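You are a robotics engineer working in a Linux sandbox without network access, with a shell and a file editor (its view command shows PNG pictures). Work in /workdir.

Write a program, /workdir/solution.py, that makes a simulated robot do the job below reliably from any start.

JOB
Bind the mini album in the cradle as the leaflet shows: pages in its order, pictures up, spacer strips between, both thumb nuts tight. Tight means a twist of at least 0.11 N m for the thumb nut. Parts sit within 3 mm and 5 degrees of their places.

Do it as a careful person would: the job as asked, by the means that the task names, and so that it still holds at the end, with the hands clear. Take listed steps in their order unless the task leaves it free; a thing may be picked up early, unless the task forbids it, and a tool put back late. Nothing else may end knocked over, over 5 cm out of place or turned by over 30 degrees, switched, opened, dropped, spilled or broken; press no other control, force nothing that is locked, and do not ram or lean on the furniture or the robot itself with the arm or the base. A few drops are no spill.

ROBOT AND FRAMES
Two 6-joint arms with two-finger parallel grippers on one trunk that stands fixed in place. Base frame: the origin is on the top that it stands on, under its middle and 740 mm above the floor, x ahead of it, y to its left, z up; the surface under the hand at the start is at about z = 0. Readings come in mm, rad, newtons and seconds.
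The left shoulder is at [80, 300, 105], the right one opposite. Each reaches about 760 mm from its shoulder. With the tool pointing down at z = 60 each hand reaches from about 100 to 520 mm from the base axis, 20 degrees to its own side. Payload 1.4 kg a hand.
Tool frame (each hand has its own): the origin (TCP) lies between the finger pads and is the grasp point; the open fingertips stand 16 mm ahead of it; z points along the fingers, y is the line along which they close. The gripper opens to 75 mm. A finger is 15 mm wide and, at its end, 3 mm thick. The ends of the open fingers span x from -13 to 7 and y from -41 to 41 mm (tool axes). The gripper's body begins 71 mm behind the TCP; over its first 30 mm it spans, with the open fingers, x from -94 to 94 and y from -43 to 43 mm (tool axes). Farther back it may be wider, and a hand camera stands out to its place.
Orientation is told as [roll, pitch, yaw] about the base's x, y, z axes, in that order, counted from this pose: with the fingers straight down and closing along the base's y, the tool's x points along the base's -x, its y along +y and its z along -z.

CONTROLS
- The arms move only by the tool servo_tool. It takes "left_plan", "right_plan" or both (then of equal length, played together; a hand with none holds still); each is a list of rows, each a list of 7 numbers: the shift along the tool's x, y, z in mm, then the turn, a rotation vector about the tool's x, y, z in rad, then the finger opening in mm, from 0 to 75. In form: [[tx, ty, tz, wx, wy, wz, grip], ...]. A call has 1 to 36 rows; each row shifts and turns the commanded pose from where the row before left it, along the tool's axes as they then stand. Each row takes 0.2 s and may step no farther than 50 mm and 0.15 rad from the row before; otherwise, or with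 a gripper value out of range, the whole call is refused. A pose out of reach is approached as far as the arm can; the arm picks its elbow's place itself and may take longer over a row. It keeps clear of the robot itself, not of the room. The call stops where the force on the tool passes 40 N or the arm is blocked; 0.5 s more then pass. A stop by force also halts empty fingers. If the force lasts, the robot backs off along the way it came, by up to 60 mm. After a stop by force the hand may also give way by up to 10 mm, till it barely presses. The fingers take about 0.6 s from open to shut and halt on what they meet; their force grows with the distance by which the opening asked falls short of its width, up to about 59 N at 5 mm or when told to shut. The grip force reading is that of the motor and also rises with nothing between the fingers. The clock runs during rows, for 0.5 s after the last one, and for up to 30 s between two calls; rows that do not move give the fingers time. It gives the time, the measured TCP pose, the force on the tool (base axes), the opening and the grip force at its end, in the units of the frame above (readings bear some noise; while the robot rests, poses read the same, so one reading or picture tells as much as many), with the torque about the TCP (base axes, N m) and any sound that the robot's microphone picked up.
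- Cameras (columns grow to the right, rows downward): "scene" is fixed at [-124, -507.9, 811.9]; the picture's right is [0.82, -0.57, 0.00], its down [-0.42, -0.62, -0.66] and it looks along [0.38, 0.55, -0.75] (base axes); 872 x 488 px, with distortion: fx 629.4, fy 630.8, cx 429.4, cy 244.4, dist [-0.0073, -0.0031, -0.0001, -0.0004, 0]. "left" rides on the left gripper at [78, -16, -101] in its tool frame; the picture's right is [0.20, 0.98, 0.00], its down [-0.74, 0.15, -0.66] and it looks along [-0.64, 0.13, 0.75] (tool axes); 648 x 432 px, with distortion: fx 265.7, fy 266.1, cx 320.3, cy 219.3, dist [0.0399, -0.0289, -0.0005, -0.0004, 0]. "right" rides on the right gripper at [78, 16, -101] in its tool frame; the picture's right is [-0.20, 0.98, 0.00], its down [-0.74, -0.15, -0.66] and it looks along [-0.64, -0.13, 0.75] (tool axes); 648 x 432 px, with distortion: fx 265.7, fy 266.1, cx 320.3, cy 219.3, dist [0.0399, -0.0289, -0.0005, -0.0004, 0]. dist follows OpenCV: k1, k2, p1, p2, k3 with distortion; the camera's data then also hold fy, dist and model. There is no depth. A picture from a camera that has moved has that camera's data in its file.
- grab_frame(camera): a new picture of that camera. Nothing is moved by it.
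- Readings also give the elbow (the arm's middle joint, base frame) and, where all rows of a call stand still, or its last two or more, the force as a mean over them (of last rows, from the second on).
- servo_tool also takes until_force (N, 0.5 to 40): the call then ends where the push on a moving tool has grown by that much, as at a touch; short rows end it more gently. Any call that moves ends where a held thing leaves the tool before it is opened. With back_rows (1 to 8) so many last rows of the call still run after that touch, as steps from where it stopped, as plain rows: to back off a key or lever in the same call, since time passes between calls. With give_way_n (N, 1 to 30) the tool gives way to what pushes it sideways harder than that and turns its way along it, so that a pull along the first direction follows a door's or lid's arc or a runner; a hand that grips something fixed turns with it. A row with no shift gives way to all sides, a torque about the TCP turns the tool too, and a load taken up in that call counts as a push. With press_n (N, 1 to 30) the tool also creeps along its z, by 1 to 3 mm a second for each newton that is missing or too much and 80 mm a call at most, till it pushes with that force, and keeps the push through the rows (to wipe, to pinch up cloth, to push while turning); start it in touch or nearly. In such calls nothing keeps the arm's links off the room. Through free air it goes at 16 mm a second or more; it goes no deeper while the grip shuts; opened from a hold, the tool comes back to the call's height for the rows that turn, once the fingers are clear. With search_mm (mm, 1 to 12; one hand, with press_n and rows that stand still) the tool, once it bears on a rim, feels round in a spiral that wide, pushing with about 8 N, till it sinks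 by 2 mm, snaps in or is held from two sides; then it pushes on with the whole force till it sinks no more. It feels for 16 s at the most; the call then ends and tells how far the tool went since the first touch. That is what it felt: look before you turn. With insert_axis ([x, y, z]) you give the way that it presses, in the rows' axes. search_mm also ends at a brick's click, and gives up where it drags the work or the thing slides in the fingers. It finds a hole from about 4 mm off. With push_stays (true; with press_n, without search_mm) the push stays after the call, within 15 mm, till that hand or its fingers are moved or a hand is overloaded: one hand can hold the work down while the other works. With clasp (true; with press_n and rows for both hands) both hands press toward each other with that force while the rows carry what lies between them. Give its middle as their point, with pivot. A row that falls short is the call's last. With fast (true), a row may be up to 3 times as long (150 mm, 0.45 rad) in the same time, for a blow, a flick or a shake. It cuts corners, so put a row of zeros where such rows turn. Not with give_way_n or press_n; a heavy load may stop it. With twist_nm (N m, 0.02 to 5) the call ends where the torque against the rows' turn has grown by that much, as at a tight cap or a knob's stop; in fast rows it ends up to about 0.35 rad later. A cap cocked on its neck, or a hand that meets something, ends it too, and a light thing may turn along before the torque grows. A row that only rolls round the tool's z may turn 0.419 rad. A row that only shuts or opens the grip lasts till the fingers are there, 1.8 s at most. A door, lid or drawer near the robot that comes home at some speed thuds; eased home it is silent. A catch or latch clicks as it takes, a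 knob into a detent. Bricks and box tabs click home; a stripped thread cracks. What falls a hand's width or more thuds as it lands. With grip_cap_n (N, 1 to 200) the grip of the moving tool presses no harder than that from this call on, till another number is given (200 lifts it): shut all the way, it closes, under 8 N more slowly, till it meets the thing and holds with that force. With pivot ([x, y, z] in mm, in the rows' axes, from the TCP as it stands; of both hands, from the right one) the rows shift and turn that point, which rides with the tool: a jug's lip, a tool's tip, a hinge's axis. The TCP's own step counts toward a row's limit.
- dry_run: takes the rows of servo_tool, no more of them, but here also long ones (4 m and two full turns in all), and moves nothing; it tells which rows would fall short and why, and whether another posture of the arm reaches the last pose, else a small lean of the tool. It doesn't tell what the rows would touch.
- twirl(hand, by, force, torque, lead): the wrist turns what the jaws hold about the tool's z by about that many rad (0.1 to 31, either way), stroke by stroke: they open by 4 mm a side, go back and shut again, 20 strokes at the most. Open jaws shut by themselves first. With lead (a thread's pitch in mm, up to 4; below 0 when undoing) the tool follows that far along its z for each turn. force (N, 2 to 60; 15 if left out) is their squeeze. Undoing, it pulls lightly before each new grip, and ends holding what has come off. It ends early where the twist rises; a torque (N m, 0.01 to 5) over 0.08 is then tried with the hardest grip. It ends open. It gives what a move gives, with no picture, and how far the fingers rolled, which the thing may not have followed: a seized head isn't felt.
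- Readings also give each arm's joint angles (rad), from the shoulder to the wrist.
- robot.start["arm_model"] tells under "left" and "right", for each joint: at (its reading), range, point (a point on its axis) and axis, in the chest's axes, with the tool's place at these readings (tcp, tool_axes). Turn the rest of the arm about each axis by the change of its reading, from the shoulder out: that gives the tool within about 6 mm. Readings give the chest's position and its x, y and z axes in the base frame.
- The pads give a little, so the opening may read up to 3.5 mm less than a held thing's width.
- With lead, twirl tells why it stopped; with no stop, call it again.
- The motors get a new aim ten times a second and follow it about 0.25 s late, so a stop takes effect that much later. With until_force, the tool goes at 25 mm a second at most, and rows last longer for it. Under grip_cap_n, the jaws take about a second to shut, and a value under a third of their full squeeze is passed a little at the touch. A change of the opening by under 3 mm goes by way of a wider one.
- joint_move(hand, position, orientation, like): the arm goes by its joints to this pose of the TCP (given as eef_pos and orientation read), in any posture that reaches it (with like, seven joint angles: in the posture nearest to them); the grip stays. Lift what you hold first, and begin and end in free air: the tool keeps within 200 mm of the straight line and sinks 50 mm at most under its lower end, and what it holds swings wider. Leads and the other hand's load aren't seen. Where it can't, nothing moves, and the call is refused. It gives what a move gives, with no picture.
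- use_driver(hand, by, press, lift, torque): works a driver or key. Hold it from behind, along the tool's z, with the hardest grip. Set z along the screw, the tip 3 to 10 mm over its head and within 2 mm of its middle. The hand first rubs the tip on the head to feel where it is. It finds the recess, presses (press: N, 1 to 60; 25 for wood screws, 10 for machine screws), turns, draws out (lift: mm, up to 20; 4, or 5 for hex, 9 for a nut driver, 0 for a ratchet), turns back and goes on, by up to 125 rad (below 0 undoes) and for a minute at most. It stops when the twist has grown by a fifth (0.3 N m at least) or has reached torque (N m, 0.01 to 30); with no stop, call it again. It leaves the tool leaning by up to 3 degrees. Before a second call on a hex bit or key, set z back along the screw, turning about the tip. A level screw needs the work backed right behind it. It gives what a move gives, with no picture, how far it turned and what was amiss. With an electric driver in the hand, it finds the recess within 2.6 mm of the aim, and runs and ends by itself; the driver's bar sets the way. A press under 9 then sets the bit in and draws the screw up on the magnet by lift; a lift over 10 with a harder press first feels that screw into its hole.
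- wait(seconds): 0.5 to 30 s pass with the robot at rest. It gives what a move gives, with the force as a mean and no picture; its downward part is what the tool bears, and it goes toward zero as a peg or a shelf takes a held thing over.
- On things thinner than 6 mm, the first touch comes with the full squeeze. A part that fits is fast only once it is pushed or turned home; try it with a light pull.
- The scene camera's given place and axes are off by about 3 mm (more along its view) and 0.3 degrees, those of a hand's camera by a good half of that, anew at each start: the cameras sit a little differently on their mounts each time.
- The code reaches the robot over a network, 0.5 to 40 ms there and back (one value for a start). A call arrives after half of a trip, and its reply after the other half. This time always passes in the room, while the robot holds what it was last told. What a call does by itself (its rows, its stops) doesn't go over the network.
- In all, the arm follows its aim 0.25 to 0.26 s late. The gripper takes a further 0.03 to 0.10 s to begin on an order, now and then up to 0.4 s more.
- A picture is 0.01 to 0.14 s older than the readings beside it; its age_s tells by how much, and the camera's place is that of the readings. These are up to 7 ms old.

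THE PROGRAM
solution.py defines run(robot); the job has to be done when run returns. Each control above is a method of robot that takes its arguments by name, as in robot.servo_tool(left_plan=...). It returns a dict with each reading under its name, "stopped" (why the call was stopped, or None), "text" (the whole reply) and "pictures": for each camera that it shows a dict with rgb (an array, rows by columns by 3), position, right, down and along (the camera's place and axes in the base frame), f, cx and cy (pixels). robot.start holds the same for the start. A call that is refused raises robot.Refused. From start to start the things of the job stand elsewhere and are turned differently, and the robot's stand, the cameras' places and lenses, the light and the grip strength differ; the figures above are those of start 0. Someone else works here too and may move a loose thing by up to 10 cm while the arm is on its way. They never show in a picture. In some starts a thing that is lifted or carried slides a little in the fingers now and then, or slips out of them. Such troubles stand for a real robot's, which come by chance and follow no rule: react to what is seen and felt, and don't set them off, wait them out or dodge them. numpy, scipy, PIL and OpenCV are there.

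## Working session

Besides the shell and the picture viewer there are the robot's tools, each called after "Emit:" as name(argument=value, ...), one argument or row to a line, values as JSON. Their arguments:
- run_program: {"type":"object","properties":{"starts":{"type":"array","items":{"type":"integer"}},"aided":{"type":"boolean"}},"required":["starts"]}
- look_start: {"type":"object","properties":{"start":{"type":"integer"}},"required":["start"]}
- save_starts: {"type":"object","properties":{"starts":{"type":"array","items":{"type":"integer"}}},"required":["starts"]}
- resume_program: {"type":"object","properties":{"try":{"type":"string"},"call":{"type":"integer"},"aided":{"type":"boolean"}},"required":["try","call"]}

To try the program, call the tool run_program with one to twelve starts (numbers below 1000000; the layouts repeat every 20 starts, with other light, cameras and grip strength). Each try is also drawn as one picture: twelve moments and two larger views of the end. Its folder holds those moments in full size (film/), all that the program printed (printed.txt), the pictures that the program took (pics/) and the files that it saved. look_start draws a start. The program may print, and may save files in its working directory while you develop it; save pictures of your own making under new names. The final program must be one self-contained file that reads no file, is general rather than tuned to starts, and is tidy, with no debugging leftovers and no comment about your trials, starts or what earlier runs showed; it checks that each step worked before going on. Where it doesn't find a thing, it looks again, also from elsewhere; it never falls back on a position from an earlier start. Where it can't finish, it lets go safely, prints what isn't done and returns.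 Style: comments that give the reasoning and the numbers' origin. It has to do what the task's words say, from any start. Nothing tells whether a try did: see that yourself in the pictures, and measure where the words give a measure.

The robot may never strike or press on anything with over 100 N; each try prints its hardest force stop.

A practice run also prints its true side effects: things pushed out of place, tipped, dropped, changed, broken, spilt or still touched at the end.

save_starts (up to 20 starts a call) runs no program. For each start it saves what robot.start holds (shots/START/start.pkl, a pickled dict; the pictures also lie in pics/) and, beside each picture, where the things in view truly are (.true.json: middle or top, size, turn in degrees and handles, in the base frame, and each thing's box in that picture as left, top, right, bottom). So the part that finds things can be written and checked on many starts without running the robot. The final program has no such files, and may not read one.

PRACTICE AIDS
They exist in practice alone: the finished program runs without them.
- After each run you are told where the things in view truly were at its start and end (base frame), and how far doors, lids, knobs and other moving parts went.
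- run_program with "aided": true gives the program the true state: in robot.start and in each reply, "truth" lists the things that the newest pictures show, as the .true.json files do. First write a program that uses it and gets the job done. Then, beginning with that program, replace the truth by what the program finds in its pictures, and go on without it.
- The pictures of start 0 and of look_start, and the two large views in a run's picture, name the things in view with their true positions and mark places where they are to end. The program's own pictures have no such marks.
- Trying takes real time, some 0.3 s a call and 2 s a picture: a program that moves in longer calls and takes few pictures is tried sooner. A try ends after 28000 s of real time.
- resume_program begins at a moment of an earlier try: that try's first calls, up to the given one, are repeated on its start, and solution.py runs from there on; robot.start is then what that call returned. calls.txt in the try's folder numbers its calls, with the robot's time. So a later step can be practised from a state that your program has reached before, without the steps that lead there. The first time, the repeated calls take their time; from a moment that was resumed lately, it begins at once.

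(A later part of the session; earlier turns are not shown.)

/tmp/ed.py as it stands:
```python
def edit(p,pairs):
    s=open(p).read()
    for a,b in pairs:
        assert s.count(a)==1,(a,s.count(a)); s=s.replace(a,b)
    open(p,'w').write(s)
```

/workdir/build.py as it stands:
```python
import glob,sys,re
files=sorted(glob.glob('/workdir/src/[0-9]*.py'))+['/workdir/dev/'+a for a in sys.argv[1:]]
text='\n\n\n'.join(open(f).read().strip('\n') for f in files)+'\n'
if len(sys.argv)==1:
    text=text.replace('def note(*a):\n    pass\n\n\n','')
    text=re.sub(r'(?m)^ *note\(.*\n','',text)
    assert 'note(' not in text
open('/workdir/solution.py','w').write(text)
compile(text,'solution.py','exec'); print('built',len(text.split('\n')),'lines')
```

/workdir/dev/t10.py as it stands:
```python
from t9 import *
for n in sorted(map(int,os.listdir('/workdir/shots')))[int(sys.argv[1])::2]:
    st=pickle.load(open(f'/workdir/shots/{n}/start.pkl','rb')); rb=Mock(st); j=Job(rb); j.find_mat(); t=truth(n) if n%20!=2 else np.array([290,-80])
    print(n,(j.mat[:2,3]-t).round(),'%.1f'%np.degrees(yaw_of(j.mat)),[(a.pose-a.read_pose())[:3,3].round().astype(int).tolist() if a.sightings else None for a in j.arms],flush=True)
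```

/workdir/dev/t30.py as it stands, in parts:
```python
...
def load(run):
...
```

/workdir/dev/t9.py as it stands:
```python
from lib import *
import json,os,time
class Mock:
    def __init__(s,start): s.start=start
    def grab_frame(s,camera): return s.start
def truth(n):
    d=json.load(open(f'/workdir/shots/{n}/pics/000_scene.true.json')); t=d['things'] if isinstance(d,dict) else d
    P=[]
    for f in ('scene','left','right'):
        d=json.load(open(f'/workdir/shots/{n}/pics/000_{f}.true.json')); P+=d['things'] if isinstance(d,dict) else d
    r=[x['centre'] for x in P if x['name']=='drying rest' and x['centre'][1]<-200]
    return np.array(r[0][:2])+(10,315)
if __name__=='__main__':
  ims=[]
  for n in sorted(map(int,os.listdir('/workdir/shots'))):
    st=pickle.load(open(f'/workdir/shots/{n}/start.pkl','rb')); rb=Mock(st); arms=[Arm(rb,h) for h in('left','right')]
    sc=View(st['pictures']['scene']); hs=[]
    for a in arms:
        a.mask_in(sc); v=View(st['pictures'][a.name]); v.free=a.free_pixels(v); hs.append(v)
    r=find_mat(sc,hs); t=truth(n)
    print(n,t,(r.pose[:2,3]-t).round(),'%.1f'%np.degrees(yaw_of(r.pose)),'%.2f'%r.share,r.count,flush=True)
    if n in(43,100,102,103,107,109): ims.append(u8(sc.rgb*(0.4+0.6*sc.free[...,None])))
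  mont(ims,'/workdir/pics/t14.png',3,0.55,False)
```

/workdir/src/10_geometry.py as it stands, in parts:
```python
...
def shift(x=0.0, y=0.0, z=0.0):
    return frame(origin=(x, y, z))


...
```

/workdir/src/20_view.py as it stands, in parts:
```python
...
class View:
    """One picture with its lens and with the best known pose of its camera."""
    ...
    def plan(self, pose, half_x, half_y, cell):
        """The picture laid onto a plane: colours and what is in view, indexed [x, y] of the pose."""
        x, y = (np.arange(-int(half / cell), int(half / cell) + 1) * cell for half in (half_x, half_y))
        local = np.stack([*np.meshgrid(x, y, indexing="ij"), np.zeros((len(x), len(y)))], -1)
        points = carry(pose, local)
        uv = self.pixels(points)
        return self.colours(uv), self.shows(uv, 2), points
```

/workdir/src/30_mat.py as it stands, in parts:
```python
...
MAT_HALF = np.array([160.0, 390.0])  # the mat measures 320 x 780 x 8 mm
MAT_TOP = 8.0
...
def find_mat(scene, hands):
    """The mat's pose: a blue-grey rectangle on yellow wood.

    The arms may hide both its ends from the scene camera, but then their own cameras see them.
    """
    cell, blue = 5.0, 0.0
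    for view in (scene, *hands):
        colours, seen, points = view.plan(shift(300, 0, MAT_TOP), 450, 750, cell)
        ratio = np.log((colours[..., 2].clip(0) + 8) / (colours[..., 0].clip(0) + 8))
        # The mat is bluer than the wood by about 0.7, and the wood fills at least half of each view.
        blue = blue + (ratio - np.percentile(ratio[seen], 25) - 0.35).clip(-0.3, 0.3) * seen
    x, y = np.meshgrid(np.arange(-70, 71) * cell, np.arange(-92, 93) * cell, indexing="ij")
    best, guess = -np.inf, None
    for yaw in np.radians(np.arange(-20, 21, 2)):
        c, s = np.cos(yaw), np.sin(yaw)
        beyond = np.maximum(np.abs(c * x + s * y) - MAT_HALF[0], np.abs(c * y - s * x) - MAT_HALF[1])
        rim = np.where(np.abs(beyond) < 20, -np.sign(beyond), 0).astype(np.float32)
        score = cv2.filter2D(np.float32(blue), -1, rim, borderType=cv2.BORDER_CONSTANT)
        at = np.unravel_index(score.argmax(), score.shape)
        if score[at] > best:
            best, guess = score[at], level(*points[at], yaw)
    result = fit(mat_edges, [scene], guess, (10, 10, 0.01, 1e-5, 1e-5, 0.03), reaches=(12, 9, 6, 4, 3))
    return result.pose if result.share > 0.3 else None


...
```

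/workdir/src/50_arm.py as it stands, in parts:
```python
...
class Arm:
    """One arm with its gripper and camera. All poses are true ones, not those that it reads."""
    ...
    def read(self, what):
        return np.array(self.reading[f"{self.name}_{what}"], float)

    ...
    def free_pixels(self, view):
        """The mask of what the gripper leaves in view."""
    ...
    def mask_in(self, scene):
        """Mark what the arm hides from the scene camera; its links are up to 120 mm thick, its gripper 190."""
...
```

View /workdir/pics/t41.png

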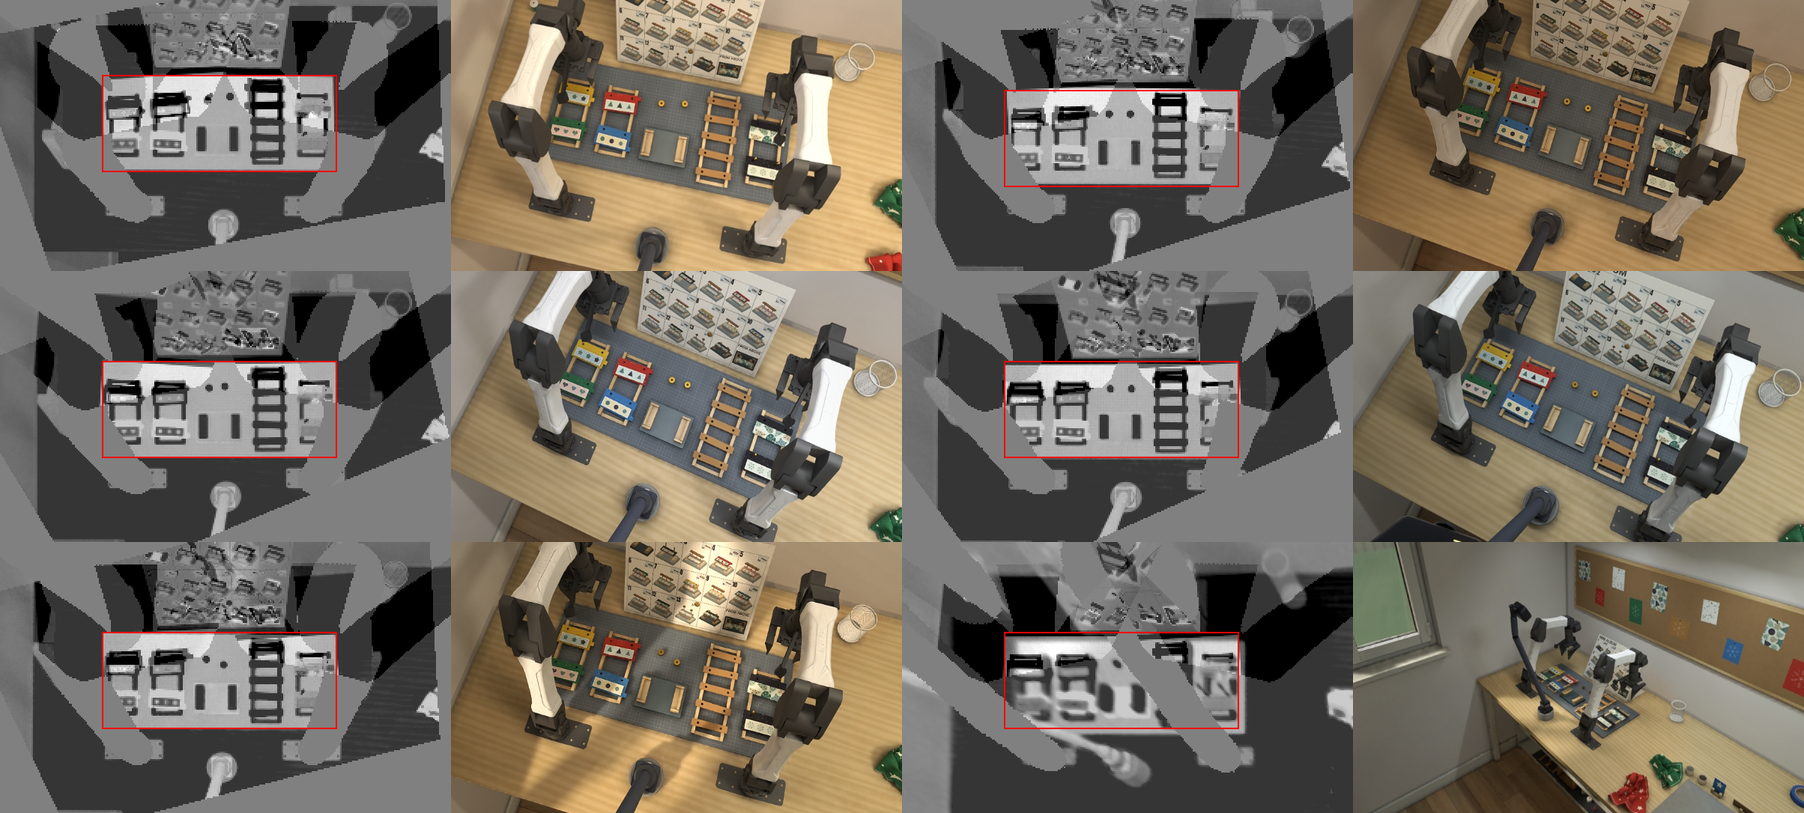

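```bash
cd /workdir/dev && export PYTHONPATH=$PYTHONPATH:/workdir/dev && cat > t42.py <<'EOF'
from t9 import *
D={}
for n in sorted(map(int,os.listdir('/workdir/shots'))):
    st=pickle.load(open(f'/workdir/shots/{n}/start.pkl','rb')); rb=Mock(st); arms=[Arm(rb,h) for h in('left','right')]
    sc=View(st['pictures']['scene']); hs=[]
    for a in arms:
        a.mask_in(sc); v=View(st['pictures'][a.name]); v.free=a.free_pixels(v); hs.append(v)
    L=[]
    for view in (sc,*hs):
        colours, seen, points = view.plan(shift(300, 0, MAT_TOP), 450, 750, 5.0)
        ratio = np.log((colours[..., 2].clip(0) + 8) / (colours[..., 0].clip(0) + 8))
        L.append(np.float32((ratio - np.percentile(ratio[seen], 25) - 0.35)*seen))
    D[n]=(L,truth(n) if n%20!=2 else np.array([290,-80]))
pickle.dump((D,points),open('/tmp/blue.pkl','wb'))
EOF
python t42.py; cat > t43.py <<'EOF'
from t9 import *
D,points=pickle.load(open('/tmp/blue.pkl','rb')); cell=5.
x, y = np.meshgrid(np.arange(-90, 91) * cell, np.arange(-115, 116) * cell, indexing="ij")
def ev(low,kern):
    K=[]
    for yaw in np.radians(np.arange(-4, 5, 2)):
        c, s = np.cos(yaw), np.sin(yaw)
        K.append(np.float32(kern(np.maximum(np.abs(c * x + s * y) - MAT_HALF[0], np.abs(c * y - s * x) - MAT_HALF[1]))))
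    R=[]
    for n,(L,t) in D.items():
        blue=sum(l.clip(-low,0.3) for l in L)
        S=np.max([cv2.filter2D(blue,-1,k,borderType=cv2.BORDER_CONSTANT) for k in K],0)
        d=np.abs(points[...,:2]-t).max(-1)
        at=np.unravel_index(S.argmax(),S.shape)
        R.append((S[d<=25].max()/S[d>=70].max()-1,n,d[at]))
    R.sort(); return ' '.join('%d:%.3f'%(n,m) for m,n,_ in R[:5])+' | median %.3f'%np.median([r[0] for r in R])+' | worst off '+str(sorted(((int(r[2]),r[1]) for r in R),reverse=True)[:4])
kerns={'rim20':lambda b:-np.sign(b)*(np.abs(b)<20),'80/.5':lambda b:-np.sign(b)*np.where(np.abs(b)<20,1,.5*(np.abs(b)<80)),'in+20':lambda b:-np.sign(b)*(b<20),'in+40':lambda b:-np.sign(b)*(b<40),'rim40':lambda b:-np.sign(b)*(np.abs(b)<40),'rim60':lambda b:-np.sign(b)*(np.abs(b)<60)}
for low in [(0.3,0.1),(0.0,0.2)][int(sys.argv[1])]:
    for name,k in kerns.items(): print(low,name,ev(low,k),flush=True)
EOF
(OMP_NUM_THREADS=1 timeout 500 python t43.py 0 > /tmp/m0.txt &  OMP_NUM_THREADS=1 timeout 500 python t43.py 1 > /tmp/m1.txt; wait); cat /tmp/m0.txt /tmp/m1.txt
```

```text
0.3 rim20 366:-0.027 211:-0.020 7:0.006 158:0.007 142:0.008 | median 0.249 | worst off [(130, 366), (125, 211), (25, 138), (15, 1)]
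0.3 80/.5 211:0.010 354:0.013 376:0.014 7:0.016 366:0.025 | median 0.334 | worst off [(25, 138), (15, 1), (10, 356), (10, 353)]
0.3 in+20 338:0.091 334:0.100 354:0.115 18:0.120 111:0.132 | median 0.420 | worst off [(25, 138), (15, 1), (10, 371), (10, 361)]
0.3 in+40 338:0.072 334:0.078 354:0.078 18:0.081 139:0.085 | median 0.345 | worst off [(25, 138), (15, 1), (10, 361), (10, 358)]
0.3 rim40 366:-0.038 150:-0.021 376:-0.017 354:-0.016 211:-0.016 | median 0.284 | worst off [(135, 43), (130, 366), (130, 150), (130, 143)]
0.3 rim60 211:-0.010 354:0.001 376:0.005 366:0.021 150:0.022 | median 0.356 | worst off [(120, 211), (25, 138), (15, 1), (10, 361)]
0.1 rim20 211:0.000 142:0.002 366:0.009 133:0.013 7:0.020 | median 0.218 | worst off [(20, 138), (15, 1), (10, 361), (10, 356)]
0.1 80/.5 354:0.081 211:0.094 18:0.096 376:0.103 339:0.104 | median 0.272 | worst off [(25, 138), (15, 1), (10, 341), (10, 330)]
0.1 in+20 111:0.068 338:0.069 334:0.070 141:0.075 6:0.076 | median 0.170 | worst off [(25, 138), (15, 1), (10, 361), (10, 330)]
0.1 in+40 338:0.068 111:0.071 334:0.076 139:0.079 337:0.080 | median 0.191 | worst off [(25, 138), (15, 1), (10, 330), (10, 304)]
0.1 rim40 211:0.020 366:0.022 142:0.034 354:0.034 376:0.037 | median 0.236 | worst off [(25, 138), (15, 1), (10, 371), (10, 361)]
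0.1 rim60 211:0.063 354:0.065 376:0.084 366:0.092 329:0.101 | median 0.301 | worst off [(25, 138), (15, 1), (10, 361), (10, 341)]
0.0 rim20 361:-0.005 141:0.012 142:0.014 133:0.027 211:0.042 | median 0.232 | worst off [(290, 361), (20, 138), (15, 1), (10, 358)]
0.0 80/.5 342:0.081 141:0.094 18:0.097 318:0.103 374:0.117 | median 0.239 | worst off [(20, 138), (15, 1), (10, 361), (10, 339)]
0.0 in+20 141:0.021 361:0.032 373:0.033 1:0.034 133:0.034 | median 0.074 | worst off [(25, 138), (15, 2), (15, 1), (10, 373)]
0.0 in+40 141:0.027 361:0.041 344:0.045 373:0.045 318:0.046 | median 0.091 | worst off [(20, 138), (10, 373), (10, 364), (10, 344)]
0.0 rim40 8:0.015 148:0.046 318:0.052 142:0.054 308:0.058 | median 0.214 | worst off [(20, 138), (15, 324), (15, 124), (15, 1)]
0.0 rim60 141:0.079 318:0.081 375:0.103 18:0.109 341:0.110 | median 0.252 | worst off [(20, 138), (15, 324), (15, 4), (15, 1)]
0.2 rim20 211:-0.015 366:-0.013 142:-0.001 338:0.002 354:0.010 | median 0.233 | worst off [(130, 366), (125, 211), (125, 142), (25, 138)]
0.2 80/.5 354:0.029 376:0.037 211:0.038 7:0.050 366:0.054 | median 0.312 | worst off [(25, 138), (15, 1), (10, 341), (10, 330)]
0.2 in+20 338:0.082 334:0.084 354:0.093 111:0.096 18:0.098 | median 0.280 | worst off [(25, 138), (15, 1), (10, 361), (10, 356)]
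0.2 in+40 338:0.067 354:0.077 334:0.078 139:0.082 18:0.084 | median 0.270 | worst off [(25, 138), (15, 1), (10, 361), (10, 341)]
0.2 rim40 366:-0.016 376:-0.004 211:-0.004 354:-0.003 150:0.002 | median 0.255 | worst off [(130, 366), (125, 376), (120, 354), (120, 211)]
0.2 rim60 211:0.016 354:0.017 376:0.025 366:0.046 3:0.050 | median 0.331 | worst off [(25, 138), (15, 1), (10, 361), (10, 358)]
```

```bash
cd /workdir && python - <<'EOF'
exec(open('/tmp/ed.py').read())
edit('src/30_mat.py',[("""        rim = np.where(np.abs(beyond) < 20, -np.sign(beyond), 0).astype(np.float32)
        score = cv2.filter2D(np.float32(blue), -1, rim, borderType=cv2.BORDER_CONSTANT)
""","""        # Its whole face counts against a band round it: the wooden rests on it make outlines of their own.
        weights = np.where(beyond < 20, -np.sign(beyond), 0).astype(np.float32)
        score = cv2.filter2D(np.float32(blue), -1, weights, borderType=cv2.BORDER_CONSTANT)
""")])
EOF
export PYTHONPATH=$PYTHONPATH:/workdir/dev; cd dev; (OMP_NUM_THREADS=1 timeout 570 python t10.py 0 > /tmp/m0.txt 2>&1 &  OMP_NUM_THREADS=1 timeout 570 python t10.py 1 > /tmp/m1.txt 2>&1; wait); cat /tmp/m0.txt /tmp/m1.txt | wc -l; python - <<'EOF'
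import re
L=[l for f in('/tmp/m0.txt','/tmp/m1.txt') for l in open(f)]
for l in L:
    m=re.match(r'(\d+) \[\s*(\S+?)\s+(\S+?)\s*\] (\S+)',l)
    if not m or abs(float(m[2]))>7 or abs(float(m[3]))>7 or abs(float(m[4]))>2 or 'None' in l: print(l.strip())
EOF
```

```text
161
```

```bash
cd /workdir && rm -rf dev/keep/src_055 && cp -r src dev/keep/src_055 && python build.py hooks.py run0.py && cat dev/hooks.py dev/run0.py dev/margins.py dev/stats.py && df -h /workdir | tail -1
```

```text
built 2003 lines
import pickle, time, sys, traceback, io, os
np.set_printoptions(precision=2, suppress=True, linewidth=200)
LOG = []
class Counting:
    def __init__(self, robot, n=0):
        self.robot, self.n, self.start, self.Refused, self.truth = robot, n, robot.start, robot.Refused, None
        self.clock = 0
    def __getattr__(self, name):
        f = getattr(self.robot, name)
        def call(**k):
            self.n += 1
            r = f(**k)
            if 'truth' in r: self.truth = r['truth']
            if 'clock' in r: self.clock = r['clock']
            if r.get('stopped'): note('STOP', name, r['stopped'])
            m = [l for l in r.get('text', '').split('\n') if 'sound' in l.lower() or 'heard' in l.lower()]
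            if m or name == 'twirl': note('TEXT', name, m if name != 'twirl' else r['text'][:400])
            return r
        return call
ROBOT = None
_look = Arm.look
def _logged_look(self, *a, **k):
    view = _look(self, *a, **k)
    f = sys._getframe(1)
    view.index = len(LOG)
    LOG.append(dict(h=self.name, rgb=cv2.imencode('.png', view.rgb.astype(np.uint8))[1], lens=(view.focal, view.centre, view.dist), pose=view.pose, told=view.told,
                    free=np.packbits(view.free), sure=view.sure, mat_colour=view.mat_colour, mount=self.mount, opening=self.opening, tool=self.pose, mat=self.mat,
                    where=f.f_code.co_name + '<' + f.f_back.f_code.co_name, clock=self.reading['clock'], truth=ROBOT.truth, call=ROBOT.n,
                    in_hand=self.in_hand, load=self.load and self.load.name, joints=self.joints))
    return view
Arm.look = _logged_look
def save_log():
    for k in range(0, len(LOG), 70): pickle.dump(LOG[k:k + 70], open('views%02d.pkl' % (k // 70), 'wb'))
NOTES = open('notes.txt', 'w')
def note(*a):
    def f(x):
        if isinstance(x, np.ndarray) and x.shape == (6,) and a[0] not in ('guide',): x = x * [1, 1, 1, 57.3, 57.3, 57.3]
        return '%.2f' % x if isinstance(x, float) else ' '.join(str(x).split())
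    print('#%d c%d %.0fs' % (len(LOG) - 1, ROBOT.n, ROBOT.clock), *map(f, a), file=NOTES, flush=True)
class _P(pickle.Pickler):
    def persistent_id(self, obj):
        if isinstance(obj, type) and globals().get(obj.__name__) is obj and obj.__module__ == __name__: return obj.__name__
        if isinstance(obj, Counting): return '@robot'
class _U(pickle.Unpickler):
    def persistent_load(self, pid):
        return ROBOT if pid == '@robot' else None if pid == '@none' else globals()[pid]
def save_state(job, tag=''):
    readings = [a.reading for a in job.arms]
    for a in job.arms: a.reading = {k: v for k, v in a.reading.items() if k != 'pictures'}; a.finger_views = a.finger_views if len(a.finger_views) < 5 else [None] * 5
    _P(open('state_%d.pkl' % ROBOT.n, 'wb')).dump(job)
    note('STATE', ROBOT.n, tag)
def load_state(run, call):
    return _U(open(f'/workdir/runs/{run}/state_{call}.pkl', 'rb')).load()
def true_of(thing):
    t = ROBOT.truth or []
    t = t['things'] if isinstance(t, dict) else t
    key = thing.name if 'cover' in thing.name else thing.name.split()[-1]
    t = [x for x in t if x['name'].endswith(key)]
    if not t or thing.pose is None: return None
    x = min(t, key=lambda x: np.linalg.norm(np.array(x['centre']) - thing.pose[:3, 3] - (0, 0, thing.height / 2)))
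    return x['centre'], x['yaw'], x['tilt'], x['foot_top_z']
_persist = Job.persist
def _logged_persist(self, step, part):
    save_state(self, part.name)
    _persist(self, step, part)
    note('TRUE', true_of(part), part.pose[:3, 3])
Job.persist = _logged_persist
_see_nut = Job.see_nut
def _logged_nut(self, arm, nut):
    _see_nut(self, arm, nut)
    if ROBOT.truth: note('true', true_of(nut))
Job.see_nut = _logged_nut
_run = run
_init = Job.__init__
def _keep(self, robot):
    global JOB
    _init(self, robot); JOB = self
Job.__init__ = _keep
def run(robot):
    global ROBOT
    ROBOT = Counting(robot)
    try:
        _run(ROBOT)
    except Exception:
        print(traceback.format_exc()[-600:])
    save_state(JOB, 'end')
    save_log()
import glob,re,sys,collections,numpy as np
D=collections.defaultdict(list)
for run in sys.argv[1:]:
    for f in sorted(glob.glob(f'/workdir/runs/{run}_start*/notes.txt')):
        tag=f.split('/')[-2]; seen=collections.Counter()
        for l in open(f):
            m=re.match(r'#(\d+) c(\d+) \d+s (.*)',l)
            if not m: continue
            i,c,t=m.groups()
            kind=lambda n:'page' if 'page' in n else n
            if k:=re.match(r'search (.*?) (\d\.\d\d) ',t):
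                seen[i,k[1]]+=1
                if k[1]=='cradle' and seen[i,k[1]]>1: continue
                D['search '+kind(k[1])].append((float(k[2]),tag,i))
            elif k:=re.match(r'(lying|held) (.*?) (True|False) (\d\.\d\d) (\d+)',t): D[k[1]+' '+kind(k[2])].append((float(k[4]),tag,i))
            elif k:=re.match(r'cradle (\d\.\d\d) (\d+)',t): D['cradle'].append((float(k[1]),tag,i))
            elif k:=re.match(r'album (True|False) (\d\.\d\d)',t): D['album'].append((float(k[2]),tag,i))
            elif k:=re.match(r'seated (\d\.\d\d)',t): D['seated'].append((float(k[1]),tag,i))
            elif k:=re.match(r'nut (True|False) \d (\d\.\d\d)',t): D['nut'].append((float(k[2]),tag,i))
for k,v in sorted(D.items()):
    v.sort(); a=np.array([x[0] for x in v]); print(f'{k:24s} n={len(v):5d} med {np.median(a):.2f} p5 {np.percentile(a,5):.2f} low',' '.join(f'{x[0]:.2f}@{x[1].replace("_start","/")}#{x[2]}' for x in v[:5]))
import re,glob,sys,numpy as np,collections
np.set_printoptions(precision=1,suppress=True,linewidth=200)
steps=collections.defaultdict(list); catches=collections.Counter(); press=0
for f in sorted(sum([glob.glob(f'/workdir/runs/{a}*/notes.txt') for a in sys.argv[1:]],[])):
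    run=f.split('/')[-2]
    L=open(f).read().split('\n'); n=0; part=None
    for i,l in enumerate(L):
        m=re.search(r'held (.*?) (True|False) (\S+) (\d+) \[(.*?)\] (\S+) \[(.*?)\]',l)
        if m:
            d=np.array(m[5].split(),float)
            if abs(d[2])>3.5 or abs(d[0])>3 or float(m[3])<.66: print(run,l[:150])
            g=re.search(r'guide (\S+) \[(.*?)\] (\S+)',L[i+1])
            rim={'post cover':6,'thumb nut':47}.get(m[1],44)
            part=m[1]; key=part.split()[-1] if 'cover' not in part else part
            if g and g[3]=='True' and np.array(g[2].split(),float).max()>rim-1: catches[key]+=1
        if ' guide ' in l: n+=1
        if ' TRUE ' in l and part and n: steps[key].append(n); n=0
        if 'TROUBLE' in l or 'left the tool' in l or 'TEXT' in l: print(run,l[:170])
for k,v in steps.items(): print(k,'mean %.1f'%np.mean(v),np.bincount(v),'catches',catches[k],'of',len(v))
/dev/vda        252G   40G   42G  50% /
```

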